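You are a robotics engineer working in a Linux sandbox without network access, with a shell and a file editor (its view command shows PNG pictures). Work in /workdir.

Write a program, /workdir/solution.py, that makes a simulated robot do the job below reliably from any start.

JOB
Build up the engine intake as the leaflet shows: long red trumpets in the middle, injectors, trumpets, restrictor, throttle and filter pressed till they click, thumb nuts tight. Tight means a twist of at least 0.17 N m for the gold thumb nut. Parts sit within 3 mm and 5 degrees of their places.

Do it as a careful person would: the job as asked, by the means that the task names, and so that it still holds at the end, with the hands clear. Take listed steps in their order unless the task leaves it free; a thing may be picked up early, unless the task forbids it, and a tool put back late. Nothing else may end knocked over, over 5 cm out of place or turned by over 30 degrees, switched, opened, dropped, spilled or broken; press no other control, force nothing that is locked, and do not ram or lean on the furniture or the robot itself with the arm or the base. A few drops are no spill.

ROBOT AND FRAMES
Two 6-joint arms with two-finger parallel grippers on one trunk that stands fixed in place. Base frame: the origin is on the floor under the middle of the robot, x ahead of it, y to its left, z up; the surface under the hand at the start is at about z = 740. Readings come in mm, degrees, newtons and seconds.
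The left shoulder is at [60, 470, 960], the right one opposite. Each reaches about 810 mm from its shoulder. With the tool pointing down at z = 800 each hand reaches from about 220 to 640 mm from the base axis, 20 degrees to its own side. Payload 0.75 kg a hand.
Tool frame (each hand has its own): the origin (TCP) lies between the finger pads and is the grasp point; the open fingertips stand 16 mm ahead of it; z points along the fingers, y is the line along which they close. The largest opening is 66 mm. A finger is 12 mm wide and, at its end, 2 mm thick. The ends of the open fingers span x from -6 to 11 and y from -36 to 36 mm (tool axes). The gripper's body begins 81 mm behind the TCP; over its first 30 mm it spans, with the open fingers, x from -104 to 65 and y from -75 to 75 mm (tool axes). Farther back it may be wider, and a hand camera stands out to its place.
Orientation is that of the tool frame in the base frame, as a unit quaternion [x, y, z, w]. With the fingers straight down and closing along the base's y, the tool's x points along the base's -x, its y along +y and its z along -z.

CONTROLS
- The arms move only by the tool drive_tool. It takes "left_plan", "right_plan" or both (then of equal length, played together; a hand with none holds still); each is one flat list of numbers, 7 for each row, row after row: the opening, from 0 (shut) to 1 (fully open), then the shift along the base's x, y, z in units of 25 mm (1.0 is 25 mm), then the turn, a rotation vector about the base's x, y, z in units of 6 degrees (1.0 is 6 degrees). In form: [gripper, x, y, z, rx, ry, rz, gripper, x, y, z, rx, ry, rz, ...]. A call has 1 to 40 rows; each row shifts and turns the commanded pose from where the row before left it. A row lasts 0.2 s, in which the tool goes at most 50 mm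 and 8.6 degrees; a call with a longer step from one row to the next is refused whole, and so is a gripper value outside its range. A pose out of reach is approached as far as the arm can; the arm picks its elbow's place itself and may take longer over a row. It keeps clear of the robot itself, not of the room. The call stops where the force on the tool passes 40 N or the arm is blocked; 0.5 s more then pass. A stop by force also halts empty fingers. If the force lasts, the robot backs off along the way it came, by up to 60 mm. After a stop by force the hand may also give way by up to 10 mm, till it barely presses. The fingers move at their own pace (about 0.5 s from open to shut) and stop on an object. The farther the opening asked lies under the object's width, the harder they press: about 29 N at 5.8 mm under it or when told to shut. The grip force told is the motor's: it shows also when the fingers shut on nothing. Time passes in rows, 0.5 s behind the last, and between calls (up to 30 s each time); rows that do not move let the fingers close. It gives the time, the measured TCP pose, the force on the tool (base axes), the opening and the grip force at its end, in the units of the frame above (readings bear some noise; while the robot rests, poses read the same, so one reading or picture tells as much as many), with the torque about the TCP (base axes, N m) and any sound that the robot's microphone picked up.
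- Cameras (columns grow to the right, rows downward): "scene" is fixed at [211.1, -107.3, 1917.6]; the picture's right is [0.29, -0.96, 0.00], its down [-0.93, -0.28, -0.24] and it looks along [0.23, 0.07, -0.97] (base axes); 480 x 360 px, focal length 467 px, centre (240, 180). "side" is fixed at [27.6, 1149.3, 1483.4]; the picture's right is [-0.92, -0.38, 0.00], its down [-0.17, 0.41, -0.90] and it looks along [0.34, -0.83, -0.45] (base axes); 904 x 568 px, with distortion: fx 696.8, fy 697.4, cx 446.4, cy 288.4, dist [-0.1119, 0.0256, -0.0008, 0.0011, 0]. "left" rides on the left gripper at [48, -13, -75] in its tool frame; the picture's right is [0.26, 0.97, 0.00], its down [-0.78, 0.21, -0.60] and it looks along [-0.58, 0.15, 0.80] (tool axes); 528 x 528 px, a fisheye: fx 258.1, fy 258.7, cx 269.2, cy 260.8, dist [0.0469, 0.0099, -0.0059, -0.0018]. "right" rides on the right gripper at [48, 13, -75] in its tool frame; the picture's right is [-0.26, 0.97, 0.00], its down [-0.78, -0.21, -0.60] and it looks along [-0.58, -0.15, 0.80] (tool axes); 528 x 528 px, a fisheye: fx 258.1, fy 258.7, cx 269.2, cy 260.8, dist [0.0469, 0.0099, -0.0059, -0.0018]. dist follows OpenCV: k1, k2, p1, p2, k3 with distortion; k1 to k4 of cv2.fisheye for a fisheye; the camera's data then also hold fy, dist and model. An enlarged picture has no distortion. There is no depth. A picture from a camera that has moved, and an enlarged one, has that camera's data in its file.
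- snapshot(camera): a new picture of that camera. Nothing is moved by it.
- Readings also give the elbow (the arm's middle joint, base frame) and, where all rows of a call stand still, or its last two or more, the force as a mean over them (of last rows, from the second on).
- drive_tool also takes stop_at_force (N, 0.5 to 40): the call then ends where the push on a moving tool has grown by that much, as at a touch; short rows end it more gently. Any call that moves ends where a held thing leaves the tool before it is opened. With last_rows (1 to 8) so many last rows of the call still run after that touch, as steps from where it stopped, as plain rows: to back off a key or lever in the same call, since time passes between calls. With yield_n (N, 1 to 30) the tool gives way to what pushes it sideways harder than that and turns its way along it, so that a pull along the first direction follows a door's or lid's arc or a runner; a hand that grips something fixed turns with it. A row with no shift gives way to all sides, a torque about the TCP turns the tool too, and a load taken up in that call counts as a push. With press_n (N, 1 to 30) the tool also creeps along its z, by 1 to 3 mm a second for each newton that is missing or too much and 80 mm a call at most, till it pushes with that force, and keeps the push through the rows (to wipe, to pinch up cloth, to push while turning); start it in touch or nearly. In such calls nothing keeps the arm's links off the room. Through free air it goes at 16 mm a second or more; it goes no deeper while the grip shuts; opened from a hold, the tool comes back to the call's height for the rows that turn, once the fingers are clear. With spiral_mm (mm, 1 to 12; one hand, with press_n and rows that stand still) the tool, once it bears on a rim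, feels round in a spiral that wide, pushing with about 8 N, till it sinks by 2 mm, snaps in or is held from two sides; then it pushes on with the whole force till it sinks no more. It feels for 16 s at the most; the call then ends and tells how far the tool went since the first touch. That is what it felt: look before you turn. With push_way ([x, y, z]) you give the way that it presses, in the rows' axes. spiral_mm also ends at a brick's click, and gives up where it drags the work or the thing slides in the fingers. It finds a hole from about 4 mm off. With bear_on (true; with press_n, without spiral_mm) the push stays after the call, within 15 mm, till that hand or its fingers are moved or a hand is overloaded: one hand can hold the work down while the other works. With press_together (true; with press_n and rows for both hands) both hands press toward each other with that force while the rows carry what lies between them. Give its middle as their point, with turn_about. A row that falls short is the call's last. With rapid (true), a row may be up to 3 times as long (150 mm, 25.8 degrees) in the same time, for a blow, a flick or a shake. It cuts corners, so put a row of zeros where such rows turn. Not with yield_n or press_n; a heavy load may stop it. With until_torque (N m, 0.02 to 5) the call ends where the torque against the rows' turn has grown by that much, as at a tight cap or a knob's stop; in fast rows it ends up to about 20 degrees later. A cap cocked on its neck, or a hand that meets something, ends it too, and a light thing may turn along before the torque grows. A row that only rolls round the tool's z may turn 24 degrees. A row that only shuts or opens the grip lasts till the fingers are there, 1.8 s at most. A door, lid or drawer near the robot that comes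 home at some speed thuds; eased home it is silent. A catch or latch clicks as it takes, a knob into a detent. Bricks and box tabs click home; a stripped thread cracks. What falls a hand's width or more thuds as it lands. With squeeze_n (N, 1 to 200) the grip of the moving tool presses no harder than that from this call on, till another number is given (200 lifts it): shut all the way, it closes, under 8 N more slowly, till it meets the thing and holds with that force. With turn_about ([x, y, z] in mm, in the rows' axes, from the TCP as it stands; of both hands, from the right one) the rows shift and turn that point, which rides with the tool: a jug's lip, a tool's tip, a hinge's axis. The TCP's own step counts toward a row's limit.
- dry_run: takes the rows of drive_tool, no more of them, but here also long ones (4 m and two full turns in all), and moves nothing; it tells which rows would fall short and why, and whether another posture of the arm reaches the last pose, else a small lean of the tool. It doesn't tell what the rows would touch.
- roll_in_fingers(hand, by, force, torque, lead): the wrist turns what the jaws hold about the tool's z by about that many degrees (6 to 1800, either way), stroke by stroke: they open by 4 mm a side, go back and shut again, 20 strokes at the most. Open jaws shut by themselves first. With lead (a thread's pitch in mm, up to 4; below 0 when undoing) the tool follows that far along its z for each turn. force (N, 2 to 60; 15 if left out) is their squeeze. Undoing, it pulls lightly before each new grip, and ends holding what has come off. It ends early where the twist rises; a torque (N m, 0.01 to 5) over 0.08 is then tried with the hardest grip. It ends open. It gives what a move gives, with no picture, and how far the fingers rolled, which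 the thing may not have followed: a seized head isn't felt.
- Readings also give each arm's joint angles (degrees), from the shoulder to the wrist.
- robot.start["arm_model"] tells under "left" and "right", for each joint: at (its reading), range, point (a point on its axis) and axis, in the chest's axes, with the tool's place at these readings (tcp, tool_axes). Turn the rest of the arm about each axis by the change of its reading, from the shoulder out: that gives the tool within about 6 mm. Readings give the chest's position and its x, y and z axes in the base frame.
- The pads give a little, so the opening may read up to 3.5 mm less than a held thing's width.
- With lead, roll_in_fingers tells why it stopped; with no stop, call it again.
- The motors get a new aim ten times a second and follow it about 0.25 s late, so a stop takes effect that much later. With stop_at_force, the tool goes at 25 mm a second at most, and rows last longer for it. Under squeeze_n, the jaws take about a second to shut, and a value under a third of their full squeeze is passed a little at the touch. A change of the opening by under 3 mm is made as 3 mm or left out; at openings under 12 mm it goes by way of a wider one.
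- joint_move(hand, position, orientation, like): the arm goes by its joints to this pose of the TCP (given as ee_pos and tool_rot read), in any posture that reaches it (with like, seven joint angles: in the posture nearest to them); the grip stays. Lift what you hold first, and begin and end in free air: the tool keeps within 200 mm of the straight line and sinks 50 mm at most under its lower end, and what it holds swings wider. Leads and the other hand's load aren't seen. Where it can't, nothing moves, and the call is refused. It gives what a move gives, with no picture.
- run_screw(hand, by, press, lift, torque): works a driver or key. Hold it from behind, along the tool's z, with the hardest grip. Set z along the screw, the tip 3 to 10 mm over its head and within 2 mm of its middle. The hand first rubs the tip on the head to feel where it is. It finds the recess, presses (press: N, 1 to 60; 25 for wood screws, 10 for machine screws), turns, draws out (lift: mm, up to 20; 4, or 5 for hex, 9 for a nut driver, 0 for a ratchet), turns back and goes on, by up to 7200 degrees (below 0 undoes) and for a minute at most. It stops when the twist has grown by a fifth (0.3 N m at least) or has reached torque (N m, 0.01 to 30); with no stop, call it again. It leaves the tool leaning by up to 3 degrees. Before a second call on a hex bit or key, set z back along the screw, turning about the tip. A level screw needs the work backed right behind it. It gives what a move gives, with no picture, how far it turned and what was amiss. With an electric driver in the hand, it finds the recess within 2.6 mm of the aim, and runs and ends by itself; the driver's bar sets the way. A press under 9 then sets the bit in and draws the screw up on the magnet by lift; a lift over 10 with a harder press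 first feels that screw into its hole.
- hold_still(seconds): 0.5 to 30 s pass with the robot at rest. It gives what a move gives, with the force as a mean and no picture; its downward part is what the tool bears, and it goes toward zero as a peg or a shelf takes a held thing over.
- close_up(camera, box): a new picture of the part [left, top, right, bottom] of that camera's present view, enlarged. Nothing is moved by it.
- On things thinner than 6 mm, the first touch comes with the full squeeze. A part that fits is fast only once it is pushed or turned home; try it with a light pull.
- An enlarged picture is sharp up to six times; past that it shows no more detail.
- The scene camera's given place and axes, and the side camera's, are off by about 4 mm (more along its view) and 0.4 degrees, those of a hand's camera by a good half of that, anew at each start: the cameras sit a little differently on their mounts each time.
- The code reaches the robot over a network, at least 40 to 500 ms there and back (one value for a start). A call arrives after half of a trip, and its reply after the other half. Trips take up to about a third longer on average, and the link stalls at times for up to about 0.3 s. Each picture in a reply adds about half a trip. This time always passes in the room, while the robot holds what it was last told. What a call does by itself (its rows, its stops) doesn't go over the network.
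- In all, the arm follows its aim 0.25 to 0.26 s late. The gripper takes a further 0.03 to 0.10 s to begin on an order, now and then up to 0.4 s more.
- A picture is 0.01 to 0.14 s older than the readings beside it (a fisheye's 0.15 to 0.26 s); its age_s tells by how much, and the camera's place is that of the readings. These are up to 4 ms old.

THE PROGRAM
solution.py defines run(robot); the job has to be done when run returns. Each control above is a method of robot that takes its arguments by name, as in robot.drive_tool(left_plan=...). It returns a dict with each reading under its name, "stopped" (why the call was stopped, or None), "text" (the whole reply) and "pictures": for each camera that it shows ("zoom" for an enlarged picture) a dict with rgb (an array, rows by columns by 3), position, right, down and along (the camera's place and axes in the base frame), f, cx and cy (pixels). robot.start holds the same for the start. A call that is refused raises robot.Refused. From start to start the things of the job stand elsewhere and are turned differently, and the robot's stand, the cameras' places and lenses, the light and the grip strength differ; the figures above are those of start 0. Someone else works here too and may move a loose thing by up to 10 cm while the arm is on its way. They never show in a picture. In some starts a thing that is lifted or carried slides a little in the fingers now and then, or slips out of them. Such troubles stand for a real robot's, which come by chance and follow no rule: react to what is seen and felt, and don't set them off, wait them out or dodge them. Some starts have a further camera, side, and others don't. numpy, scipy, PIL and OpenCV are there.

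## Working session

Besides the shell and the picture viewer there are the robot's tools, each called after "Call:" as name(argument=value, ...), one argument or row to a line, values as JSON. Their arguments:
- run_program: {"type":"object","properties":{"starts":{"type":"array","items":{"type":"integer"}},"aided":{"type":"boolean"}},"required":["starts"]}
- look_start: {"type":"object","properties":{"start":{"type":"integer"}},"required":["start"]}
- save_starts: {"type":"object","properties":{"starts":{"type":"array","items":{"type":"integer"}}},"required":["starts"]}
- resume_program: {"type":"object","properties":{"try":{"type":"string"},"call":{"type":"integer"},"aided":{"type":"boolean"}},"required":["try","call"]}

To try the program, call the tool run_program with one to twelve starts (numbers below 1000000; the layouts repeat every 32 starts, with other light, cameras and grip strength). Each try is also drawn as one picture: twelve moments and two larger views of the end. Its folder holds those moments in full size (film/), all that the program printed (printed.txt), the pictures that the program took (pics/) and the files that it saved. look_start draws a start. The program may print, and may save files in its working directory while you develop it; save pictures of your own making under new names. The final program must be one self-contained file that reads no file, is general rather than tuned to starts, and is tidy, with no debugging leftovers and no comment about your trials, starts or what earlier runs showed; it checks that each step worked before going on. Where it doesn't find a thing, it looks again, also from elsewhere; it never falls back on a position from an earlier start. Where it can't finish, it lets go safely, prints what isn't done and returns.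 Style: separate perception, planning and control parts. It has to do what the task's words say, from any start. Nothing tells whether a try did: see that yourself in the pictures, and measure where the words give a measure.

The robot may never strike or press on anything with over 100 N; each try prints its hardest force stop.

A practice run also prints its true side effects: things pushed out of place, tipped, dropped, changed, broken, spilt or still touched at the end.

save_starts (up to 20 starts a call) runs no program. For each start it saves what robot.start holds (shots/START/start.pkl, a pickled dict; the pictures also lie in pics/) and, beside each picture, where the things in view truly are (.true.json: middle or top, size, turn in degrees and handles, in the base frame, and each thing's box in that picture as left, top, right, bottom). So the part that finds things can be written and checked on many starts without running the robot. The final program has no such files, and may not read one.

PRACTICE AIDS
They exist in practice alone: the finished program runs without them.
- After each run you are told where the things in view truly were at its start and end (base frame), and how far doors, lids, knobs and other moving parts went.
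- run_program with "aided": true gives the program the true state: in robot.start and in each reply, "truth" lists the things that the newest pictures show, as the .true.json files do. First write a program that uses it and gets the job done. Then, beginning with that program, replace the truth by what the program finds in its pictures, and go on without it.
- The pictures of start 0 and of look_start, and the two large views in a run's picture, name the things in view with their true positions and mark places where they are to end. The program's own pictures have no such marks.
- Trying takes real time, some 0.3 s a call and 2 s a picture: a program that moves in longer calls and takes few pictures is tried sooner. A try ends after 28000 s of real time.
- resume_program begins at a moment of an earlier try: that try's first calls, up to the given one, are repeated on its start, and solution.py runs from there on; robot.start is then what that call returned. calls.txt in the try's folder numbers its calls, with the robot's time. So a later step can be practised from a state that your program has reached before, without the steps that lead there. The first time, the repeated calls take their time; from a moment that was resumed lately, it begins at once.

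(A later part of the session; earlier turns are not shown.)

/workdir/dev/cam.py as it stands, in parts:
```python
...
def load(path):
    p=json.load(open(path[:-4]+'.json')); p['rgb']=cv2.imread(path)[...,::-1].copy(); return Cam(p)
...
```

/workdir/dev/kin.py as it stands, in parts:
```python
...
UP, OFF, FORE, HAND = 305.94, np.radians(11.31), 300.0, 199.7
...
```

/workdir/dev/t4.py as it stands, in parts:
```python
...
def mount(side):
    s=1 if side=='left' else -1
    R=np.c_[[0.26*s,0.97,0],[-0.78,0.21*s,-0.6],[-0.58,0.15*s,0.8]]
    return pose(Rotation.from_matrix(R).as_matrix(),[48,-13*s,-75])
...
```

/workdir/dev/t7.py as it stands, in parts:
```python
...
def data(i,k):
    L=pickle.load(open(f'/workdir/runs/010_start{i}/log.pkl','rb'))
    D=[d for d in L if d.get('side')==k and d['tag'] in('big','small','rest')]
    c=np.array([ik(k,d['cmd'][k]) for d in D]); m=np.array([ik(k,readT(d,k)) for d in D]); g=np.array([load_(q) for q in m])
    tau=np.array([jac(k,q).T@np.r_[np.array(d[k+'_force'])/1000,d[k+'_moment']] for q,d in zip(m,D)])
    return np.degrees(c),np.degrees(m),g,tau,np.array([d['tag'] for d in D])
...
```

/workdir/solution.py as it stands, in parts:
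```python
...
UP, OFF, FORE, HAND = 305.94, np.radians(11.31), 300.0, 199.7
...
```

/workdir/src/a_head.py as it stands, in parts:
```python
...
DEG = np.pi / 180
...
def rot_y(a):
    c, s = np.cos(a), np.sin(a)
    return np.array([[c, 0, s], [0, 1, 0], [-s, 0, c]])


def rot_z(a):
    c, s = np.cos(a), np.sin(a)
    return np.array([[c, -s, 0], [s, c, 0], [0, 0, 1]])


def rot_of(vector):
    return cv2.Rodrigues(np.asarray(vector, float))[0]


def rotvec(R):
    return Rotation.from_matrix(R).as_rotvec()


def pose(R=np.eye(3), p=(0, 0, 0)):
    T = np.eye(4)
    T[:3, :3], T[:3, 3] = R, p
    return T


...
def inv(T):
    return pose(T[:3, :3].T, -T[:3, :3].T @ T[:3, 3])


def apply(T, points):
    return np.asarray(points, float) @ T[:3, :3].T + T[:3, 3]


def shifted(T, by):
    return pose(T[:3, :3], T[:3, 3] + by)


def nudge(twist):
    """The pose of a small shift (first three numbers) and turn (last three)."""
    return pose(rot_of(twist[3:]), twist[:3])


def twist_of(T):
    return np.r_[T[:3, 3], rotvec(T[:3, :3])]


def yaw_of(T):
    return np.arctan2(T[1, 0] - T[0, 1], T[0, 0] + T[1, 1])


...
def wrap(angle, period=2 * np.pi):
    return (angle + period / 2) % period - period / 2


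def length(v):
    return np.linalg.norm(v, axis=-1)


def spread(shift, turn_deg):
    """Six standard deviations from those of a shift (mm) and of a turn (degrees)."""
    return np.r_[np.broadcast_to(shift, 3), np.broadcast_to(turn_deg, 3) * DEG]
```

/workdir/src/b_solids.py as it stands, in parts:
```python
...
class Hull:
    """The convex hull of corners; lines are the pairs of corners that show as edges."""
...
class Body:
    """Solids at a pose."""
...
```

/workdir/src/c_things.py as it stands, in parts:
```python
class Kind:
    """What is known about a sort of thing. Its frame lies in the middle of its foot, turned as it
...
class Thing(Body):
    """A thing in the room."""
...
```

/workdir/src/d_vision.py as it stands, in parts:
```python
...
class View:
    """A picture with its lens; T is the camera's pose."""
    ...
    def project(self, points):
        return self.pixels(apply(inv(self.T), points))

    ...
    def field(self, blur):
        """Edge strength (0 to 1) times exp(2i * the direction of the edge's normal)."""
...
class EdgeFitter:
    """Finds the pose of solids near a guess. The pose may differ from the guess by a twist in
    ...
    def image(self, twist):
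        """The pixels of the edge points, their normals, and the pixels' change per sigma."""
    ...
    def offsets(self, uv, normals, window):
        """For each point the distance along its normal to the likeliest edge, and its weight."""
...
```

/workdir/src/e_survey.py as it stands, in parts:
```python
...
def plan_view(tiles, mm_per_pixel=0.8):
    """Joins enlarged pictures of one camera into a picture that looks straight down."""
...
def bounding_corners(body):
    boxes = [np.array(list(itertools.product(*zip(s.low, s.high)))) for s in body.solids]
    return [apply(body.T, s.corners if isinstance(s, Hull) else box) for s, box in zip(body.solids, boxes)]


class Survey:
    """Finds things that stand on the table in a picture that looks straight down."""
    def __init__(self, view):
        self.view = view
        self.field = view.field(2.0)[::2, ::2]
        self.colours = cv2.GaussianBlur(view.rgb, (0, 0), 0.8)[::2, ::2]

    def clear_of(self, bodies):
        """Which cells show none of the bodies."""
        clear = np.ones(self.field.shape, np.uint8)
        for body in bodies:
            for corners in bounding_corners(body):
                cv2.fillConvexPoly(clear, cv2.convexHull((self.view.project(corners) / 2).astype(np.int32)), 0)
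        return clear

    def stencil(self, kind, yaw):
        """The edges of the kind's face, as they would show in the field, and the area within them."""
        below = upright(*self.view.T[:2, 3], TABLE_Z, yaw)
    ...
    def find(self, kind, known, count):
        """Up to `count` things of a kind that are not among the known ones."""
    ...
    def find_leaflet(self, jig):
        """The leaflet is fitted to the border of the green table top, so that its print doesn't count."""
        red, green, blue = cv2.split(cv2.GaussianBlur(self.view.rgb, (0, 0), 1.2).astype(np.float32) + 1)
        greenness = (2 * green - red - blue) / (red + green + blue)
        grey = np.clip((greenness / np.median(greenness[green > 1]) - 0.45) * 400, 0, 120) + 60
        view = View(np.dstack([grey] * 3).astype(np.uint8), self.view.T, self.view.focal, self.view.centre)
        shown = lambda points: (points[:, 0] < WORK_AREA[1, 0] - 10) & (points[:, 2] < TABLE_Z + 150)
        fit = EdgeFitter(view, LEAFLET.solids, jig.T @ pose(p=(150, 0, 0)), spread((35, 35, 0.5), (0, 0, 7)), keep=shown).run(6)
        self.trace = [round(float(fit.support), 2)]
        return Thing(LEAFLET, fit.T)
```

View /workdir/tmp/a.png

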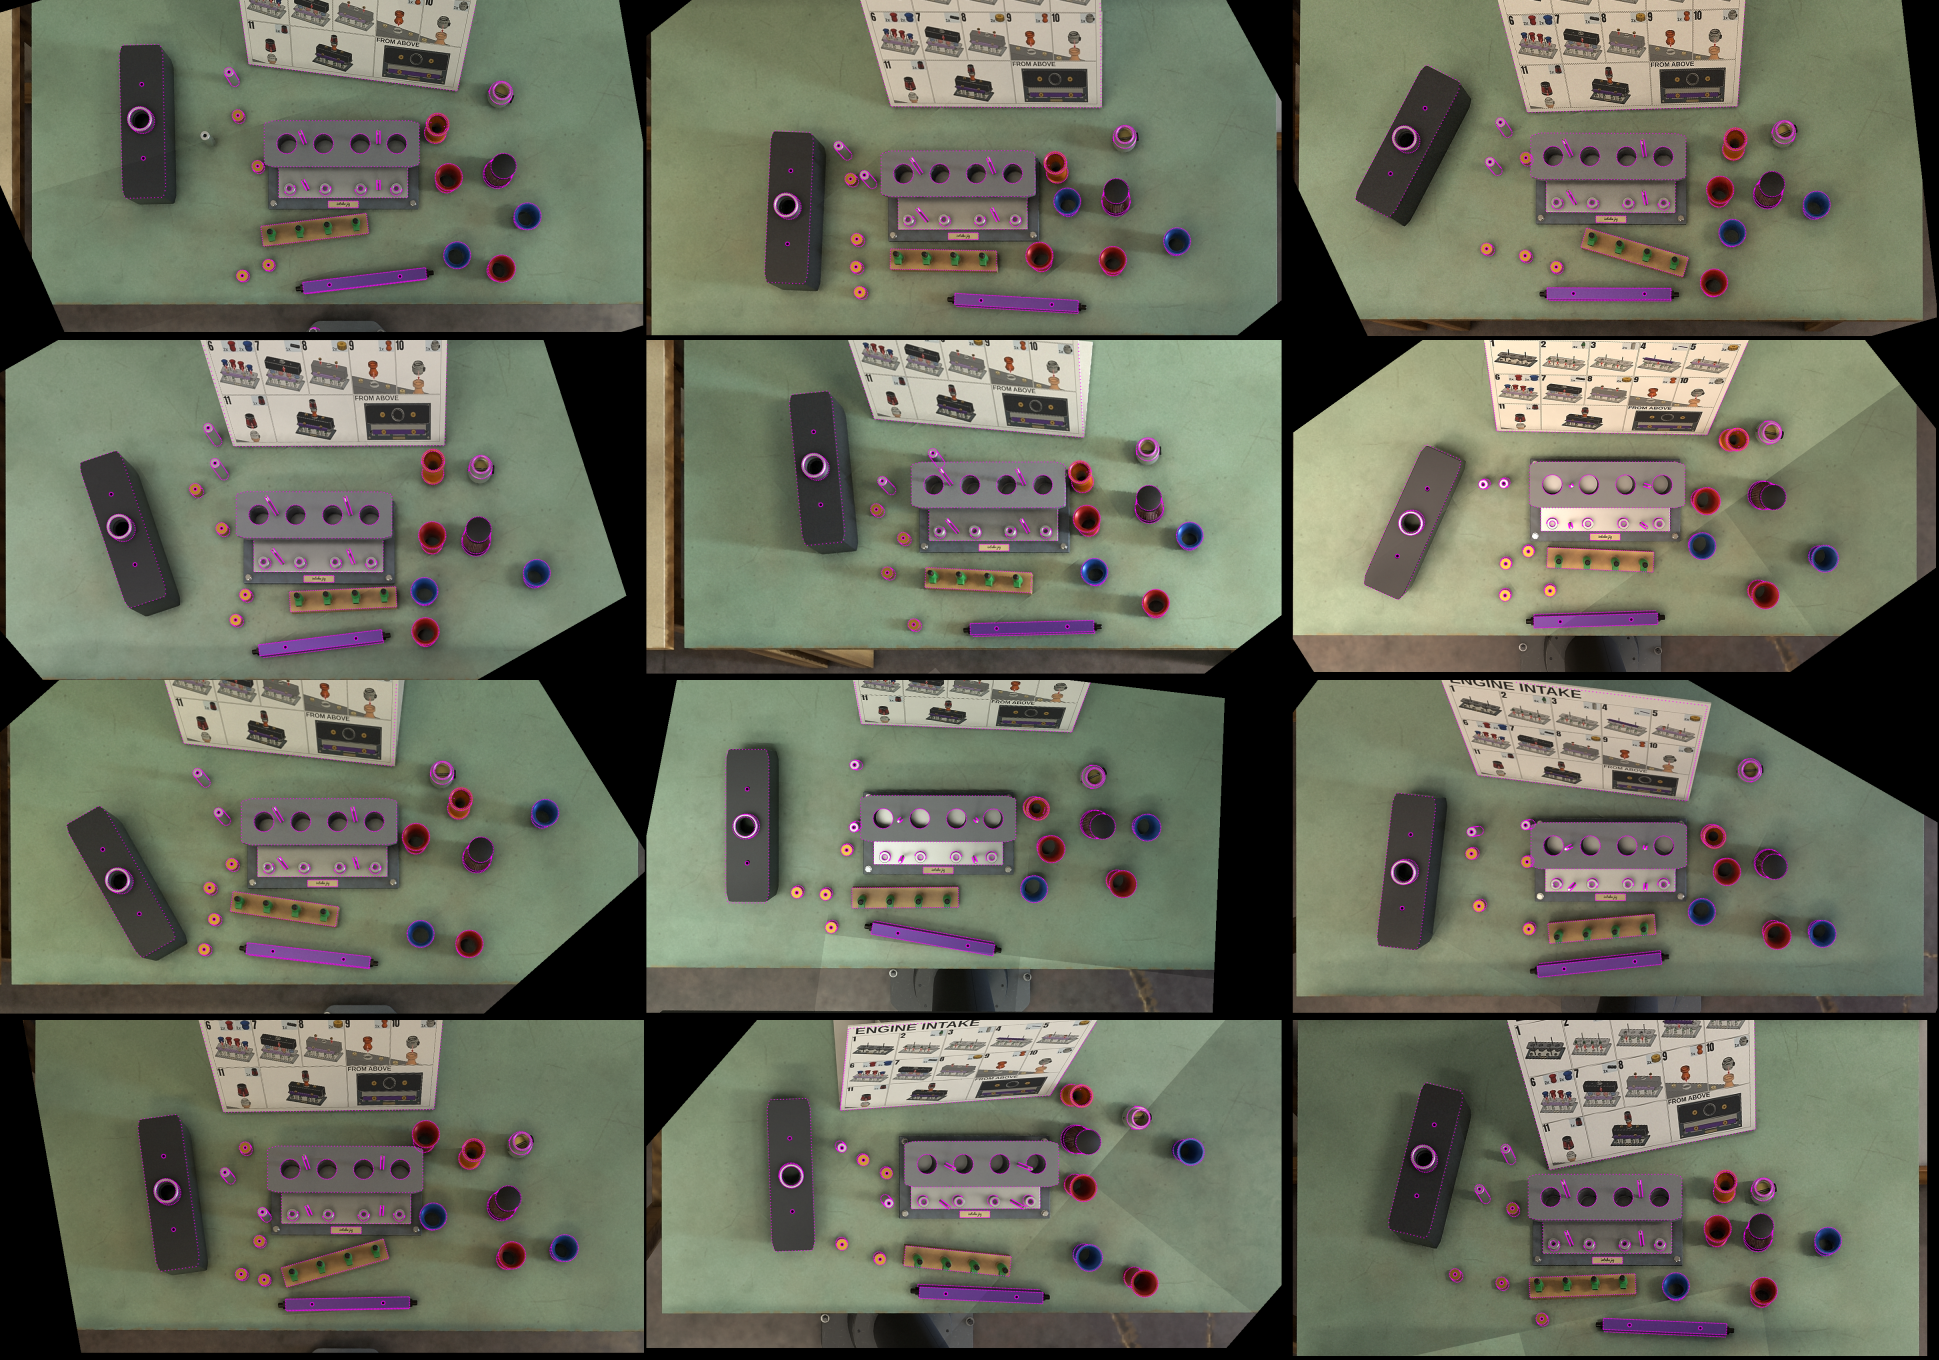

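```bash
cd /workdir && python - <<'E'
import pickle,numpy as np
L=pickle.load(open('/workdir/runs/005_start0/log.pkl','rb'))
d=[d for d in L if d['tag']=='cal'][0]; print({k:v for k,v in d['pictures']['left'].items() if k!='rgb'}); print(d.keys(), d['text'][:300])
o=pickle.load(open('/workdir/runs/004_start0/zooms.pkl','rb'))
for a in o[-3:]: print(a[0],{k:v for k,v in a[1].items() if k!='rgb'},a[1]['rgb'].shape)
print(L[0].keys())
for i in range(16):
    s=pickle.load(open(f'/workdir/shots/{i}/start.pkl','rb')); p=s['pictures']['left']; print(i,s['arm_model']['left']['point'][1],s['chest position'],p['f'],p['cx'],p['rgb'].shape,s['pictures']['scene']['rgb'].shape,s['left_ee_pos'],s['right_ee_pos'])
E
```

```text
{'position': array([473.2,  54.6, 941.1]), 'right': array([ 0.9268,  0.3445, -0.1497]), 'down': array([ 0.27 , -0.334,  0.903]), 'along': array([ 0.2611, -0.8774, -0.4026]), 'f': 258.1, 'cx': 269.2, 'cy': 260.8, 'fy': 258.7, 'dist': array([ 0.0469,  0.0099, -0.0059, -0.0018]), 'model': 'fisheye', 'age_s': 0.199}
dict_keys(['stopped', 'text', 'taken', 'pictures', 'side', 'reading', 'tag', 'cmd']) taken
side {'position': array([  27.6, 1149.3, 1483.4]), 'right': array([-0.9241, -0.3821,  0.    ]), 'down': array([-0.1703,  0.4118, -0.8952]), 'along': array([ 0.3421, -0.8273, -0.4456]), 'f': 5675.8, 'cx': 218.6, 'cy': 435.3, 'age_s': 0.042} (571, 904, 3)
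side {'position': array([  27.6, 1149.3, 1483.4]), 'right': array([-0.9241, -0.3821,  0.    ]), 'down': array([-0.1703,  0.4118, -0.8952]), 'along': array([ 0.3421, -0.8273, -0.4456]), 'f': 3234.0, 'cx': 1073.3, 'cy': -311.4, 'age_s': 0.051} (571, 904, 3)
side {'position': array([  27.6, 1149.3, 1483.4]), 'right': array([-0.9241, -0.3821,  0.    ]), 'down': array([-0.1703,  0.4118, -0.8952]), 'along': array([ 0.3421, -0.8273, -0.4456]), 'f': 4381.9, 'cx': -77.2, 'cy': -72.8, 'age_s': 0.086} (571, 904, 3)
dict_keys(['stopped', 'text', 'clock', 'left_ee_pos', 'left_tool_rot', 'left_force', 'left_moment', 'left_opening', 'left_grip_force', 'left_joint angles', 'left_elbow', 'right_ee_pos', 'right_tool_rot', 'right_force', 'right_moment', 'right_opening', 'right_grip_force', 'right_joint angles', 'right_elbow', 'chest position', 'chest axes', 'pictures', 'arm_model', 'tag', 'cmd'])
0 [60.0, 470.0, 0.0] [-0.0, -0.0, 960.0] 258.1 269.2 (528, 528, 3) (360, 480, 3) [334.3, 110.9, 1008.1] [259.9, -126.3, 1078.7]
1 [60.0, 470.0, 0.0] [-0.1, 0.0, 959.9] 258.1 269.2 (528, 528, 3) (360, 480, 3) [305.5, 178.7, 1068.2] [275.7, -83.6, 1069.1]
2 [60.0, 470.0, 0.0] [-0.1, -0.1, 960.1] 258.1 269.2 (528, 528, 3) (360, 480, 3) [313.1, 164.4, 1108.3] [322.9, -141.0, 1009.6]
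3 [60.0, 470.0, 0.0] [0.0, 0.0, 960.0] 258.1 269.2 (528, 528, 3) (360, 480, 3) [318.1, 152.8, 1042.8] [334.6, -109.5, 1008.2]
4 [60.0, 470.0, 0.0] [0.0, 0.1, 959.9] 258.1 269.2 (528, 528, 3) (360, 480, 3) [332.0, 120.2, 1008.9] [376.1, -179.2, 1008.9]
5 [60.0, 470.0, 0.0] [-0.0, -0.1, 960.0] 258.1 269.2 (528, 528, 3) (360, 480, 3) [270.5, 102.1, 1067.0] [336.5, -104.5, 1008.5]
6 [60.0, 470.0, 0.0] [0.0, 0.0, 959.9] 258.1 269.2 (528, 528, 3) (360, 480, 3) [266.8, 112.0, 1067.9] [279.5, -68.9, 1047.2]
7 [60.0, 470.0, 0.0] [-0.2, -0.1, 960.1] 258.1 269.2 (528, 528, 3) (360, 480, 3) [306.7, 176.0, 1116.2] [335.8, -106.0, 1028.9]
8 [60.0, 470.0, 0.0] [0.1, -0.0, 960.0] 258.1 269.2 (528, 528, 3) (360, 480, 3) [323.0, 142.7, 1008.4] [276.6, -82.1, 1086.0]
9 [60.0, 470.0, 0.0] [0.1, -0.1, 959.9] 258.1 269.2 (528, 528, 3) (360, 480, 3) [326.8, 133.5, 1009.0] [313.8, -163.1, 1084.4]
10 [60.0, 470.0, 0.0] [-0.1, 0.2, 960.0] 258.1 269.2 (528, 528, 3) (360, 480, 3) [271.0, 100.3, 1075.3] [312.2, -165.2, 1104.7]
11 [60.0, 470.0, 0.0] [-0.0, -0.1, 960.0] 258.1 269.2 (528, 528, 3) (360, 480, 3) [301.3, 185.2, 1108.9] [270.9, -99.2, 1076.8]
12 [60.0, 470.0, 0.0] [0.1, -0.0, 960.0] 258.1 269.2 (528, 528, 3) (360, 480, 3) [262.2, 121.1, 1083.4] [320.4, -147.7, 1008.9]
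13 [60.0, 470.0, 0.0] [0.1, 0.1, 960.0] 258.1 269.2 (528, 528, 3) (360, 480, 3) [322.4, 144.5, 1039.5] [345.1, -72.2, 1031.1]
14 [60.0, 470.0, 0.0] [-0.1, -0.1, 960.0] 258.1 269.2 (528, 528, 3) (360, 480, 3) [372.1, 257.1, 1078.9] [278.2, -76.1, 1058.5]
15 [60.0, 470.0, 0.0] [-0.1, -0.2, 960.0] 258.1 269.2 (528, 528, 3) (360, 480, 3) [330.1, 124.8, 1055.0] [259.2, -127.6, 1078.6]
```

```bash
cd /workdir && cat > src/c2_robot.py <<'E'


# ======================================================================================
# The robot's build
# ======================================================================================
UPPER_ARM, ELBOW_OFFSET, FOREARM, WRIST_TO_TCP = 305.94, 11.31 * DEG, 300.0, 199.7
FULL_OPENING = 66.0
PINCH = np.array([2.0, 0.0, 8.0])    # the point between the fingertips that holds a thing


def tool_pose(q):
    """The tool's pose, seen from the shoulder, at the six joint angles."""
    waist = rot_z(q[0])
    forearm = waist @ rot_y(q[1] + q[2])
    R = forearm @ rot_z(q[3]) @ rot_y(q[4]) @ rot_z(q[5])
    return pose(R, (waist @ rot_y(q[1] + ELBOW_OFFSET))[:, 2] * UPPER_ARM + forearm[:, 2] * FOREARM + R[:, 2] * WRIST_TO_TCP)


def joint_angles(T):
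    """The joint angles for a tool pose seen from the shoulder; the arm is straight if that is too far."""
    wrist = T[:3, 3] - T[:3, 2] * WRIST_TO_TCP
    bend = np.arccos(np.clip((wrist @ wrist - UPPER_ARM ** 2 - FOREARM ** 2) / (2 * UPPER_ARM * FOREARM), -1, 1))
    waist = np.arctan2(wrist[1], wrist[0])
    pitch = np.arctan2(np.hypot(*wrist[:2]), wrist[2]) - np.arctan2(FOREARM * np.sin(bend), UPPER_ARM + FOREARM * np.cos(bend))
    M = (rot_z(waist) @ rot_y(pitch + bend)).T @ T[:3, :3]
    return np.array([waist, pitch - ELBOW_OFFSET, bend + ELBOW_OFFSET, np.arctan2(M[1, 2], M[0, 2]),
                     np.arccos(np.clip(M[2, 2], -1, 1)), np.arctan2(M[2, 1], -M[2, 0])])


def hand_pose(point, heading, lean):
    """The pose of a tool that pinches at a point with level jaws, leaning by `lean` from straight
    down so that the fingers point toward `heading`."""
    R = rot_z(heading) @ rot_y(np.pi - lean)
    return pose(R, point - R @ PINCH)


def heading_of(T):
    return np.arctan2(-T[0, 1], T[1, 1])


def lean_of(T):
    return np.arctan2(-T[2, 0], -T[2, 2])


def finger_section(back):
    """A finger's extent in x, and in y from its pad, `back` mm behind its tip."""
    return (np.interp(back, (0, 68, 88), (-3.5, -29, -21)), np.interp(back, (0, 68, 88), (7.5, 27, 21)),
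            0.1 * back, min(2 + 0.5 * back, 28))


def fingers(T, opening):
    """The two fingers of a tool at T as a body."""
    corners = np.array([(x, y + opening / 2, 16.0 - back) for back in (0, 52, 68, 88)
                        for x in finger_section(back)[:2] for y in finger_section(back)[2:]])
    return Body([Hull(corners), Hull(corners * (1, -1, 1))], T)


def hand_balls(opening, camera):
    """Balls (x, y, z, radius) in the tool frame that cover the hand."""
    balls = []
    for back in (1, 3, 5.5, 8.5, 12, 16, 21, 27, 34, 42, 52, 64, 78):
        x0, x1, y0, y1 = finger_section(back)
        r = (y1 - y0) / 2
        for x in np.linspace(x0 + 0.8 * r, x1 - 0.8 * r, 5):
            balls += [(x, side * (opening / 2 + y0 + r), 16 - back, r) for side in (-1, 1)]
    balls += [(x, y, -87, 16) for x in (-8, 8) for y in np.linspace(-64, 64, 11)]
    balls += [(x, 0, z, 30) for x, z in ((-12, -115), (-5, -145), (0, -175), (0, -205))]
    balls += [(x, y, z, 17) for x, z in ((-50, -122), (-72, -120), (-95, -110), (-98, -122)) for y in (-9, 9)]
    return np.array(balls + [(*(camera + (4.6, 0, -6.4)), 14), (32, camera[1], -85, 8)])
E
git init -q . 2>/dev/null; printf 'runs\nshots\ntmp\npics\nstart0\n__pycache__\n' > .gitignore; git add -A >/dev/null 2>&1; git -c user.name=a -c user.email=a@b commit -qm survey 2>&1 | tail -1; which git
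cat > src/g_arm.py <<'E'


# ======================================================================================
# Control: one arm
# ======================================================================================
ROW_SHIFT, ROW_TURN = 42.0, 7.5 * DEG


class Calibration:
    """Where an arm's tool and camera truly are at a reading. The numbers are the offsets of the six
    joints, the shift of the shoulder and the twist of the camera on its mount."""

    SIGMA = np.r_[np.full(6, 2.5 * DEG), 8.0, 8.0, 3.0, spread(2.5, 0.3)]
    NOISE = spread(0.35, 0.1)

    def __init__(self, shoulder, mount):
        self.shoulder, self.mount = shoulder, mount
        self.numbers, self.sightings = np.zeros(15), []

    def tool(self, q, numbers=None):
        numbers = self.numbers if numbers is None else numbers
        return shifted(tool_pose(q + numbers[:6]), self.shoulder + numbers[6:9])

    def camera(self, q, numbers=None):
        numbers = self.numbers if numbers is None else numbers
        return self.tool(q, numbers) @ self.mount @ nudge(numbers[9:])

    def joints(self, T):
        return joint_angles(shifted(T, -self.shoulder - self.numbers[6:9])) - self.numbers[:6]

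    def learn(self, q, fit, true_pose):
        """Takes in a fit, made about the tool at the reading q, of a thing whose pose is known."""
        pivot = self.tool(q)
        covariance = np.linalg.inv(fit.info + np.diag(spread(30, 15) ** -2)) + np.diag(self.NOISE ** 2)
        seen = inv(self.camera(q)) @ fit.T @ inv(true_pose) @ pivot
        self.sightings = self.sightings[-39:] + [(q, inv(pivot), seen, np.linalg.inv(np.linalg.cholesky(covariance)))]
        misses = lambda n: np.array([w @ twist_of(back @ self.camera(at, n) @ T) for at, back, T, w in self.sightings])
        for _ in range(2):
            now = misses(self.numbers)
            trust = (1 + (now ** 2).mean(1, keepdims=True) / 6) ** -0.5
            J = np.array([((misses(self.numbers + 1e-3 * s) - now) * trust).ravel() * 1e3 for s in np.diag(self.SIGMA)]).T
            self.numbers = self.numbers - self.SIGMA * np.linalg.solve(
                J.T @ J + np.eye(15), J.T @ (now * trust).ravel() + self.numbers / self.SIGMA)


def friction_lead(q, sense):
    """How far the command must lie from the joint angles q for them to stay there, after each joint
    has last moved in the given sense (-1 to 1). The shoulder's share grows with its load."""
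    load = 4.1 * np.sin(q[1] + ELBOW_OFFSET) + 3.7 * np.sin(q[1] + q[2]) + 0.9
    band = np.array([0.07, 0.1 * load, 0.4, 0.08, 0.1, 0.08])
    return (band * sense - np.array([0, 0.155 * load, 0.37, 0, 0, 0])) * DEG


class Arm:
    """Moves one arm along true poses, making up for its offsets and the friction of its joints."""

    def __init__(self, robot, name):
        self.robot, self.name = robot, name
        self.take(robot.start)
        self.shoulder = np.add(robot.start["chest position"], robot.start["arm_model"][name]["point"][1]).round()
        self.mount = inv(self.read_pose) @ View.of(robot.start["pictures"][name]).T
        self.calibration = Calibration(self.shoulder, self.mount)
        self.sense = np.zeros(6)
        self.aim_opening = FULL_OPENING

    def take(self, reply):
        read = lambda key: np.array(reply[f"{self.name}_{key}"], float)
        self.read_pose = pose(Rotation.from_quat(read("tool_rot")).as_matrix(), read("ee_pos"))
        self.force, self.moment, self.opening = read("force"), read("moment"), float(read("opening"))
        self.reply = reply

    @property
    def q(self):
        return joint_angles(shifted(self.read_pose, -self.shoulder))

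    @property
    def tool(self):
        return self.calibration.tool(self.q)

    def rows(self, joints, openings):
        """The rows that take the arm through the joint angles."""
        rows, q = [], self.q
        command = tool_pose(q + friction_lead(q, self.sense))
        for goal, opening in zip(joints, openings):
            self.sense = np.clip(self.sense + (goal - q) / (0.03 * DEG), -1, 1)
            q, last = goal, command
            command = tool_pose(q + friction_lead(q, self.sense))
            shift, turn = command[:3, 3] - last[:3, 3], rotvec(command[:3, :3] @ last[:3, :3].T)
            parts = int(max(length(shift) / 49.5, length(turn) / (8.5 * DEG))) + 1
            rows += [[opening / FULL_OPENING, *shift / (25 * parts), *turn / (6 * DEG * parts)]] * parts
        return rows

    def play(self, rows, **options):
        """Drives the rows; tells whether they all ran."""
        for first in range(0, len(rows), 40):
            plan = [float(number) for row in rows[first:first + 40] for number in row]
            self.take(self.robot.drive_tool(**{f"{self.name}_plan": plan}, **options))
            if self.reply["stopped"]:
                return False
        return True

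    def still(self, count=1):
        return [[self.aim_opening / FULL_OPENING, 0, 0, 0, 0, 0, 0]] * count

    def follow(self, poses, opening=None, **options):
        """Goes through poses, one to a row."""
        self.aim_opening = self.aim_opening if opening is None else opening
        rows = self.rows([self.calibration.joints(T) for T in poses], [self.aim_opening] * len(poses))
        return self.play(rows + self.still(), **options)

    def slide(self, goal, step=ROW_SHIFT, **options):
        """Goes straight to a pose."""
        return self.follow(between(self.tool, goal, step), **options)

    def settle(self, goal, across=0.7, along=1.5, tries=6):
        """Corrects the pose until the pinch is within `across` of its goal sideways and within `along`
        in height. Joints whose error matters little are left alone, as they would have to cross
        their friction first."""
        stuck = np.zeros(6)
        for _ in range(tries):
            miss = apply(goal, PINCH) - apply(self.tool, PINCH)
            if length(miss[:2]) < across and abs(miss[2]) < along:
                return True
            q = self.q
            step = self.correction(goal, across, along)
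            self.play(self.rows([q + step + stuck * np.sign(step)], [self.aim_opening]) + self.still())
            idle = (np.abs(self.q - q) < 0.3 * np.abs(step)) & (np.abs(step) > 0.04 * DEG)
            stuck = idle * np.array([0.03, 0.15, 0.1, 0.1, 0.1, 0.1]) * DEG
        return False

    def correction(self, goal, across, along):
        """The cheapest change of the joints toward a pose; it is dear to reverse the big ones."""
        q, tool = self.q, self.tool
        scale = np.r_[across, across, along, np.full(3, 1.0 * DEG)] / 2
        gap = lambda T: np.r_[apply(T, PINCH) - apply(tool, PINCH), rotvec(T[:3, :3] @ tool[:3, :3].T)] / scale
        J = np.array([gap(self.calibration.tool(q + 1e-4 * e)) * 1e4 for e in np.eye(6)]).T
        options = []
        for held in itertools.product((0, 1), (0, 1)):
            free = np.array([1, 1 - held[0], 1 - held[1], 1, 1, 1])
            step = np.linalg.solve((J * free).T @ (J * free) + np.eye(6) / (3 * DEG) ** 2, (J * free).T @ gap(goal))
            reversed_ = (step * self.sense < 0) @ np.array([0, 5.0, 2.5, 0, 0, 0])
            options.append((((J @ step - gap(goal)) ** 2).sum() + reversed_ + 0.3 * free.sum(), step))
        return min(options, key=lambda option: option[0])[1]

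    def set_jaws(self, opening, **options):
        self.aim_opening = opening
        self.play(self.still(), **options)

    def look(self, around=None, radius=0.0):
        """A picture from the hand, enlarged about a point if one is given, and the reading it belongs to."""
        if around is None:
            view = View.of(self.robot.snapshot(camera=self.name)["pictures"][self.name])
        else:
            whole = View.of(self.robot.start["pictures"][self.name])
            whole.T = self.calibration.camera(self.q)
            half = np.clip(whole.focal[0] * radius / length(around - whole.T[:3, 3]), 44, 170)
            middle = np.clip(whole.project(around), half, whole.size - half)
            box = [float(v) for v in np.r_[middle - half, middle + half]]
            view = View.of(self.robot.close_up(camera=self.name, box=box)["pictures"]["zoom"])
        q = joint_angles(shifted(view.T @ inv(self.mount), -self.shoulder))
        view.T = self.calibration.camera(q)
        return view, q
E
cat >> src/a_head.py <<'E'


def between(A, B, step, turn_step=7.5 * DEG):
    """Evenly spaced poses on the straight way from A to B, without A."""
    shift, turn = B[:3, 3] - A[:3, 3], rotvec(B[:3, :3] @ A[:3, :3].T)
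    count = int(max(length(shift) / step, length(turn) / turn_step)) + 1
    return [pose(rot_of(turn * t) @ A[:3, :3], A[:3, 3] + shift * t) for t in np.arange(1, count + 1) / count]
E
python - <<'E'
import sys; sys.path.insert(0,'/workdir/dev')
from t7 import *
c,m,g,tau,tag=data(0,'left'); q=np.radians(m)
A=np.c_[np.sin(q[:,1]+OFF),np.sin(q[:,1]+q[:,2]),np.ones(len(q))]; x=np.linalg.lstsq(A,g[:,1],rcond=None)[0]; print(x,(A@x-g[:,1]).std())
E
```

```text
bash: line 131: git: command not found
[6.34 2.42 1.37] 0.07500773585193383which: no git in (/usr/local/sbin:/usr/local/bin:/usr/sbin:/usr/bin:/sbin:/bin)
```

```bash
cd /workdir && rm -f .gitignore && sed -i 's/load = 4.1 \* np.sin(q\[1\] + ELBOW_OFFSET) + 3.7 \* np.sin(q\[1\] + q\[2\]) + 0.9/load = 6.3 * np.sin(q[1] + ELBOW_OFFSET) + 2.4 * np.sin(q[1] + q[2]) + 1.4/' src/g_arm.py && sed -i 's/PINCH = np.array(\[2.0, 0.0, 8.0\]) /PINCH = np.array([2.0, 0.0, 10.0])/' src/c2_robot.py && cat > src/f_plan.py <<'E'


# ======================================================================================
# Planning
# ======================================================================================
LONGEST_REACH = 594.0
LEANS = np.arange(10, 56, 5) * DEG
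JOINT_RANGE = np.array([[-100, -60, 30, -115, 16, -165], [100, 67, 150, 115, 120, 165]]) * DEG


class Grip:
    """How a kind is held: the height of the pinch on it, its width there, and the headings of
    the tool in its frame (any if None)."""

    def __init__(self, height, width, headings=None, slack=12.0):
        self.height, self.width = height, width
        self.headings = None if headings is None else np.array(headings) * DEG
        self.opening = min(width + slack, FULL_OPENING)


GRIPS = {
    INJECTOR: Grip(33, 16, (-6, 0, 6)),
    PILLAR: Grip(40, 18),
    RAIL: Grip(12, 22, (-90, 90)),
    NUT: Grip(11.5, 23),
    SHORT: Grip(31, 52),
    LONG: Grip(45, 52),
    COVER: Grip(74.5, 46, range(-180, 180, 10)),
    RESTRICTOR: Grip(56, 43),
    THROTTLE: Grip(25, 45, [*range(40, 141, 10), *range(-140, -39, 10)]),
    FILTER: Grip(58, 48),
}


def ease(arm, T):
    """How far the joints stay from the ends of their useful range at a pose; negative if beyond."""
    q = arm.calibration.joints(T)
    return np.minimum(q - JOINT_RANGE[0], JOINT_RANGE[1] - q).min()


def clearance(balls, poses, bodies, within):
    """For each pose, the least gap between balls that ride with it and the table or the bodies."""
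    poses = np.reshape(poses, (-1, 4, 4))
    centres = balls[:, :3] @ poses[:, :3, :3].transpose(0, 2, 1) + poses[:, None, :3, 3]
    gaps = centres[..., 2] - TABLE_Z + 2.0
    low, high = centres.min((0, 1)), centres.max((0, 1))
    reach = within + balls[:, 3].max()
    for body in bodies:
        corners = np.vstack(bounding_corners(body))
        if (corners.min(0) - reach < high).all() and (corners.max(0) + reach > low).all():
            gaps = np.minimum(gaps, body.distance(centres, reach))
    return np.minimum((gaps - balls[:, 3]).min(1), within)


def load_balls(kind, in_tool):
    """Balls in the tool frame that mark the bottom and the top of a held thing."""
    grid = np.stack(np.meshgrid(*[np.linspace(a, b, int((b - a) / 14) + 2) for a, b in zip(kind.low[:2], kind.high[:2])],
                                [0, kind.height / 2]), -1).reshape(-1, 3)
    if not kind.period:
        grid[:, :2] /= np.maximum(length(grid[:, :2]) / kind.high[0], 1)[:, None]
    return np.c_[apply(in_tool, grid), np.zeros(len(grid))]


def natural_heading(arm, point):
    return np.arctan2(*(point - arm.shoulder)[1::-1])


def stance_costs(arm, point, headings, lean, grip, obstacles, lift):
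    """What it costs to pinch at a point from each heading and to rise from there by `lift`: infinite
    if it can't be done, otherwise low where the arm is at ease and the hand has room."""
    poses = [hand_pose(point, heading, lean) for heading in headings]
    eases = np.array([min(ease(arm, T), ease(arm, shifted(T, lift * UP))) for T in poses])
    costs = np.full(len(poses), np.inf)
    possible = np.flatnonzero(eases > 0)
    if len(possible):
        balls = hand_balls(grip.opening, arm.mount[:3, 3])
        balls[:, 3] += np.interp(-balls[:, 2], (-10, 70), (0, 4))
        column = [shifted(poses[k], rise * UP) for k in possible for rise in (0, 12, 25, 45)]
        room = clearance(balls, column, obstacles, 6.0).reshape(-1, 4).min(1)
        askew = wrap(np.asarray(headings)[possible] - natural_heading(arm, point))
        costs[possible] = np.where(room > 0, (6 - room) ** 2 / 6 + 3 * np.exp(-eases[possible] / (6 * DEG))
                                   + (askew / (60 * DEG)) ** 2 + ((lean - 22 * DEG) / (22 * DEG)) ** 2, np.inf)
    return costs


class Transfer:
    """How an arm takes a thing from one pose to another: the tool's poses there, and the cost."""

    def __init__(self, cost=np.inf, arm=None, pick=None, place=None, goal=None):
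        self.cost, self.arm, self.pick, self.place, self.goal = cost, arm, pick, place, goal


def plan_transfer(arm, thing, goal, obstacles, lift):
    """The best transfer of a thing to a goal by this arm; `lift` is how far above it must start."""
    kind, grip = thing.kind, GRIPS[thing.kind]
    source, target = (apply(T, (0, 0, grip.height)) for T in (thing.T, goal))
    fan = np.arange(-90, 91, 10) * DEG
    best = Transfer()
    for lean in LEANS:
        if grip.headings is None:
            here, there = (natural_heading(arm, point) + fan for point in (source, target))
            picks = stance_costs(arm, source, here, lean, grip, obstacles, 40)
            places = stance_costs(arm, target, there, lean, grip, obstacles, lift)
            options = [(picks.min() + places.min(), here[picks.argmin()], there[places.argmin()])]
        else:
            here = yaw_of(thing.T) + grip.headings
            picks = stance_costs(arm, source, here, lean, grip, obstacles, 40)
            options = []
            for turn in np.arange(0, 2 * np.pi - 0.1, kind.period):
                there = yaw_of(goal) + turn + grip.headings
                options += zip(picks + stance_costs(arm, target, there, lean, grip, obstacles, lift), here, there)
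        cost, a, b = min(options)
        if cost < best.cost:
            pick, place = hand_pose(source, a, lean), hand_pose(target, b, lean)
            best = Transfer(cost, arm, pick, place, place @ inv(pick) @ thing.T)
    return best


def polar(arm, T):
    """A pose as the wrist's distance, bearing and height from the shoulder, the heading against that
    bearing, and the lean."""
    wrist = T[:3, 3] - T[:3, 2] * WRIST_TO_TCP - arm.shoulder
    bearing = np.arctan2(wrist[1], wrist[0])
    return np.array([length(wrist[:2]), bearing, wrist[2], wrap(heading_of(T) - bearing), lean_of(T)])


def from_polar(arm, numbers):
    distance, bearing, height, heading, lean = numbers
    distance = min(distance, np.sqrt(LONGEST_REACH ** 2 - height ** 2))
    R = rot_z(bearing + heading) @ rot_y(np.pi - lean)
    return pose(R, arm.shoulder + (distance * np.cos(bearing), distance * np.sin(bearing), height) + R[:, 2] * WRIST_TO_TCP)


def sweep(arm, A, B, step, turn_step):
    """Poses from A (left out) to B on a way that swings about the shoulder."""
    a, b = polar(arm, A), polar(arm, B)
    way = [from_polar(arm, a + (b - a) * t) for t in np.linspace(0, 1, 9)]
    count = int(np.ceil(sum(max(length(Q[:3, 3] - P[:3, 3]) / step, length(rotvec(Q[:3, :3] @ P[:3, :3].T)) / turn_step)
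                            for P, Q in zip(way, way[1:]))))
    return [from_polar(arm, a + (b - a) * k / count) for k in range(1, count)] + [B]


def plan_route(arm, goal, balls, obstacles):
    """The corners of a way to the goal: up, across above everything, and down."""
    start, best = arm.tool, (-np.inf, None)
    raised = lambda T, z: from_polar(arm, polar(arm, shifted(T, (z - T[2, 3]) * UP)))
    at_ends = min(clearance(balls, [start, goal], obstacles, 20.0).min() - 1.0, 15.0)
    top = max(start[2, 3], goal[2, 3])
    for corners in [[goal]] + [[raised(start, z), raised(goal, z), goal] for z in np.arange(top, top + 240, 25)]:
        rooms = [clearance(balls, sweep(arm, A, B, 12.0, 5 * DEG), obstacles, 20.0).min() for A, B in zip([start] + corners, corners)]
        needs = [15.0] if len(corners) == 1 else [min(at_ends, 3.0), 15.0, min(at_ends, 3.0)]
        spare = min(room - need for room, need in zip(rooms, needs))
        if spare >= 0:
            return corners
        best = max(best, (spare, corners), key=lambda entry: entry[0])
    return best[1]
E
cat > src/h_job.py <<'E'


# ======================================================================================
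# The job
# ======================================================================================
LOOSE_KINDS = (RAIL, RACK, COVER, SHORT, LONG, RESTRICTOR, NUT, FILTER, THROTTLE, PILLAR)
# Where a hand looks at the jig from: x and y (toward its own side) from the jig, height, heading
# against the arm's own, and lean.
SIGHTING_STANCES = ((-130, 110, 215, 0, 15), (-170, 20, 200, 45, 30), (-60, 190, 190, -35, 35), (-150, 60, 185, 10, 38),
                    (-110, 150, 240, -40, 5), (-190, 90, 180, 50, 8), (-70, 60, 200, 0, 28))


class Trouble(Exception):
    """Something that keeps the job from going on."""


class Job:
    def __init__(self, robot):
        self.robot = robot
        self.arms = [Arm(robot, name) for name in ("left", "right")]
        self.things, self.jig = [], None

    def others(self, *left_out):
        return [thing for thing in self.things if thing not in left_out]

    def travel(self, arm, goal, opening=None, load=None, in_tool=None):
        balls = hand_balls(max(arm.opening, opening or 0), arm.mount[:3, 3])
        if load is not None:
            balls = np.vstack([balls, load_balls(load.kind, in_tool)])
        corners = plan_route(arm, goal, balls, self.others(load))
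        poses = []
        for A, B in zip([arm.tool] + corners, corners):
            if length(twist_of(inv(A) @ B) / spread(3, 1)) > 1 or B is goal:
                poses += sweep(arm, A, B, ROW_SHIFT, ROW_TURN) + [B]
        return arm.follow(poses[:-1], opening)

    def parking(self, arm):
        side = np.sign(arm.shoulder[1])
        return hand_pose(np.array([230, side * 680, 1080.0]), side * 45 * DEG, 10 * DEG)

    def scene_view(self):
        whole = View.of(self.robot.start["pictures"]["scene"])
        tile = whole.size / 3 + 2
        area = whole.project(np.array([(x, y, TABLE_Z) for x in np.arange(220, 800, 20) for y in np.arange(-540, 541, 20)], float))
        tiles = []
        for corner in itertools.product(*[np.linspace(0, size - side, 3) for size, side in zip(whole.size, tile)]):
            if ((area > corner) & (area < corner + tile)).all(1).any():
                box = [float(v) for v in (*corner, *(corner + tile))]
                tiles.append(View.of(self.robot.close_up(camera="scene", box=box)["pictures"]["zoom"]))
        return plan_view(tiles)

    def survey(self):
        for arm in self.arms:
            self.travel(arm, self.parking(arm))
        survey = Survey(self.scene_view())
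        self.jig, = survey.find(JIG, [], 1)
        self.things = [self.jig, survey.find_leaflet(self.jig)]
        for kind in LOOSE_KINDS:
            self.things += survey.find(kind, self.things, kind.count)
        rack = next(thing for thing in self.things if thing.kind is RACK)
        self.things += [Thing(INJECTOR, rack.T @ pose(p=(0, y, RACK_FLOOR_Z))) for y in RACK_SLOTS_Y]

    def sight_jig(self, arm, shift, turn_deg):
        view, q = arm.look()
        tool = arm.calibration.tool(q)
        hiders = [fingers(tool, arm.opening)] + self.others(self.jig)
        fit = EdgeFitter(view, JIG.solids, self.jig.T, spread(shift, turn_deg), pivot=tool, hiders=hiders, step=2.0).run(5)
        if fit.support > 0.35:
            arm.calibration.learn(q, fit, self.jig.T)
        return fit

    def calibrate(self, arm):
        side = np.sign(arm.shoulder[1])
        for x, y, z, heading, lean in SIGHTING_STANCES:
            point = apply(self.jig.T, (x, side * y, z))
            T = hand_pose(point, natural_heading(arm, point) + side * heading * DEG, lean * DEG)
            self.travel(arm, from_polar(arm, polar(arm, T)), FULL_OPENING)
            self.sight_jig(arm, *((8, 3) if len(arm.calibration.sightings) < 2 else (4, 1.5)))
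E
python - <<'E'
s=open('/workdir/src/e_survey.py').read()
s=s.replace('''        self.colours = cv2.GaussianBlur(view.rgb, (0, 0), 0.8)[::2, ::2]

    def clear_of(self, bodies):
        """Which cells show none of the bodies."""
        clear = np.ones(self.field.shape, np.uint8)
''','''        self.colours = cv2.GaussianBlur(view.rgb, (0, 0), 0.8)[::2, ::2]
        red, green, blue = cv2.split(cv2.GaussianBlur(view.rgb, (0, 0), 1.2).astype(np.float32) + 1)
        greenness = (2 * green - red - blue) / (red + green + blue)
        self.greenness = greenness / np.median(greenness[green > 1])
        top = cv2.morphologyEx(np.uint8(self.greenness[::2, ::2] > 0.6), cv2.MORPH_OPEN, np.ones((9, 9), np.uint8))
        outline = max(cv2.findContours(top, cv2.RETR_EXTERNAL, cv2.CHAIN_APPROX_SIMPLE)[0], key=cv2.contourArea)
        self.table = cv2.fillConvexPoly(np.zeros_like(top), cv2.convexHull(outline), 1)

    def clear_of(self, bodies):
        """Which cells show the table and none of the bodies."""
        clear = self.table.copy()
''')
s=s.replace('''        red, green, blue = cv2.split(cv2.GaussianBlur(self.view.rgb, (0, 0), 1.2).astype(np.float32) + 1)
        greenness = (2 * green - red - blue) / (red + green + blue)
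        grey = np.clip((greenness / np.median(greenness[green > 1]) - 0.45) * 400, 0, 120) + 60
''','''        grey = np.clip((self.greenness - 0.45) * 400, 0, 120) + 60
''')
open('/workdir/src/e_survey.py','w').write(s)
E
cat > dev/hooks.py <<'E'

# ---------------- development hooks (never part of the final program)
import pickle, time, os, sys, traceback
np.set_printoptions(precision=2, suppress=True, linewidth=200)
class Spy:
    def __init__(s, robot, first=0):
        s._r=robot; s.start=robot.start; s.Refused=robot.Refused; s.n=first; s.clock=0; s.log=[]; s.out=open('log.txt','w'); s.fits=0; s.t0=time.time()
    def __getattr__(s, name):
        f=getattr(s._r,name)
        def call(**kw):
            s.n+=1
            r=f(**kw); s.clock=r.get('clock',s.clock)
            s.log.append((s.n,name,kw,{k:v for k,v in r.items() if k!='pictures'}))
            extra=[l for l in r['text'].split('\n') if not l.startswith(('left','right','clock','chest','stopped'))] if name not in('snapshot','close_up') else []
            if r.get('stopped') or extra: say('  !',name,{k:v for k,v in kw.items() if 'plan' not in k},r.get('stopped'),extra)
            return r
        return call
SPY=None
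def say(*a):
    print('%4d %6.1f'%(SPY.n,SPY.clock),*a,file=SPY.out,flush=True)
def picture(view,fitter=None,fit=None,s=1):
    im=cv2.resize(view.rgb,None,fx=s,fy=s,interpolation=cv2.INTER_CUBIC)
    if fitter is not None and len(getattr(fitter,'points',()))>0:
        uv,n,_=fitter.image(fit.twist); gap,st=fitter.offsets(uv,n,0.8)
        for p,g,w in zip(uv,gap,st):
            cv2.circle(im,tuple(np.round(((p+0.5)*s-0.5)*16).astype(int)),12,(0,255,0) if abs(g)<0.8 and w>0.4 else (255,0,255),-1,cv2.LINE_AA,4)
    return im
_run=EdgeFitter.run
def _spy_run(self,*a,**k):
    t=time.time(); f=_run(self,*a,**k)
    if self.view.T[2,3]<1500:
        name=next((k.name for k in ALL_KINDS if k.solids is self.solids),'mix').replace(' ','_')
        SPY.fits+=1; os.makedirs('fits',exist_ok=True); tag='fits/%04d_%03d_%s'%(SPY.n,SPY.fits,name)
        cv2.imwrite(tag+'.jpg',picture(self.view,self,f)[...,::-1])
        v=self.view; pickle.dump(dict(rgb=cv2.imencode('.png',v.rgb)[1],T=v.T,focal=v.focal,centre=v.centre,fisheye=v.fisheye,name=name,solids=self.solids,guess=self.guess,sigma=self.sigma,pivot=self.pivot,hiders=[Body(h.solids,h.T) for h in self.hiders],fit=f.T,step=self.step) ,open(tag+'.pkl','wb')) if False else dump_fit(tag,self,f,name)
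        say('  fit',name,'sup %.2f n %d'%(f.support,f.count),f.twist/spread(1,1),'%.1fs'%(time.time()-t))
    return f
def dump_fit(tag,F,f,name):
    v=F.view
    pickle.dump(dict(rgb=cv2.imencode('.png',v.rgb)[1],T=v.T,focal=v.focal,centre=v.centre,fisheye=v.fisheye,name=name,guess=F.guess,sigma=F.sigma,pivot=F.pivot,fit=f.T,step=F.step,
        hiders=[(h.kind.name,h.T) if hasattr(h,'kind') else ([s.corners for s in h.solids if hasattr(s,'corners')],h.T) for h in F.hiders]),open(tag+'.pkl','wb'))
EdgeFitter.run=_spy_run
ALL_KINDS=[v for v in list(globals().values()) if isinstance(v,Kind)]
def plain(o):
    if isinstance(o,Kind): return ('KIND',o.name)
    return None
class _P(pickle.Pickler):
    def persistent_id(s,o):
        if isinstance(o,Kind): return 'K:'+o.name
        if isinstance(o,Spy): return 'robot'
        if isinstance(o,type) and globals().get(o.__name__) is o and o.__module__==Kind.__module__: return 'C:'+o.__name__
        for k in ALL_KINDS:
            if o is k.solids: return 'S:'+k.name
class _U(pickle.Unpickler):
    def persistent_load(s,p):
        if p=='robot': return SPY
        if p[0]=='C': return globals()[p[2:]]
        k=next(k for k in ALL_KINDS if k.name==p[2:]); return k if p[0]=='K' else k.solids
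def checkpoint(job,name):
    SPY.hold_still(seconds=0.5)
    _P(open('cp_%s.pkl'%name,'wb')).dump((SPY.n,job,FIRST)); say('CHECKPOINT',name); print('cp',name,SPY.n)
def restore(path):
    global FIRST
    n,job,FIRST=_U(open(path,'rb')).load(); SPY.n=n; r=SPY.start; SPY.start=FIRST
    for a in job.arms: a.take(r)
    return job
def run(robot):
    global SPY,FIRST
    SPY=Spy(robot); FIRST=robot.start
    try: main(SPY)
    except Exception: say(traceback.format_exc()); print(traceback.format_exc()[-900:])
    finally: pickle.dump(SPY.log,open('calls.pkl','wb')); print('real %.0fs'%(time.time()-SPY.t0))
def keep(view,name):
    os.makedirs('keep',exist_ok=True); cv2.imwrite('keep/%04d_%s.png'%(SPY.n,name),view.rgb[...,::-1])
    pickle.dump((view.T,view.focal,view.centre,view.fisheye),open('keep/%04d_%s.pkl'%(SPY.n,name),'wb'))
def side_zoom(X,half,name):
    p=SPY.start['pictures'].get('side')
    if p is None: return
    v=View.of(p); P=apply(inv(v.T),X); x=P[:2]/P[2]; r2=x@x; uv=x*(1+p['dist'][0]*r2+p['dist'][1]*r2*r2)*v.focal+v.centre; h=half*v.focal[0]/P[2]
    keep(View.of(SPY.close_up(camera='side',box=[float(a) for a in (uv[0]-h,uv[1]-h*.63,uv[0]+h,uv[1]+h*.63)])['pictures']['zoom']),name)
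E
python - <<'E'
s=open('/workdir/dev/hooks.py').read()
a=s.index("        v=self.view; pickle.dump(dict("); b=s.index("        say('  fit'")
s=s[:a]+"        dump_fit(tag,self,f,name)\n"+s[b:]
open('/workdir/dev/hooks.py','w').write(s)
E
cat > dev/x1.py <<'E'
def main(robot):
    job=Job(robot); job.survey()
    for t in job.things: say(t.kind.name,t.T[:3,3],np.degrees(yaw_of(t.T)).round(1))
    for arm in job.arms:
        job.calibrate(arm); say(arm.name,arm.calibration.numbers/np.r_[[DEG]*6,[1]*6,[DEG]*3]); job.travel(arm,job.parking(arm))
    checkpoint(job,'cal')
    for arm,kinds in zip(job.arms,[(INJECTOR,PILLAR,NUT,COVER,RAIL),(SHORT,LONG,RESTRICTOR,THROTTLE,FILTER)]):
        for kind in kinds:
            thing=max((t for t in job.things if t.kind is kind),key=lambda t:abs(t.T[1,3]))
            p=apply(thing.T,(0,0,kind.height)); h0=natural_heading(arm,p)
            for dh,lean,up in ((0,30,45),(-50,20,60),(50,38,35)):
                T=hand_pose(p+up*UP,h0+dh*DEG,lean*DEG); T=from_polar(arm,polar(arm,T))
                while clearance(hand_balls(66,arm.mount[:3,3]),T,job.things,20)[0]<19: T=shifted(T,5*UP)
                job.travel(arm,T,66); e=apply(arm.tool,PINCH)-apply(T,PINCH); n=SPY.n; ok=arm.settle(T); say('travel err',e,'settle',ok,SPY.n-n,apply(arm.tool,PINCH)-apply(T,PINCH))
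                c=apply(thing.T,(0,0,kind.height/2))
                view,q=arm.look(c,length(kind.high-kind.low)/2+8)
                if dh==0: say(view.focal,view.centre,view.size)
                f=EdgeFitter(view,kind.solids,thing.T,spread((4,4,2),(.3,.3,3 if kind.period else 0)),hiders=[fingers(arm.tool,arm.opening)]+job.others(thing)).run()
        job.travel(arm,job.parking(arm))
E
cat > mk.sh <<'E'
#!/bin/bash
cd /workdir; export LC_ALL=C
if [ -z "$1" ]; then cat src/*.py > solution.py; else cat src/*.py dev/hooks.py dev/$1.py > solution.py; fi
python -c "exec(open('/workdir/solution.py').read())"
E
chmod +x mk.sh; mv src/c2_robot.py src/cc_robot.py; LC_ALL=C ls src; ./mk.sh x1
```

```text
a_head.py
b_solids.py
c_things.py
cc_robot.py
d_vision.py
e_survey.py
f_plan.py
g_arm.py
h_job.py
```

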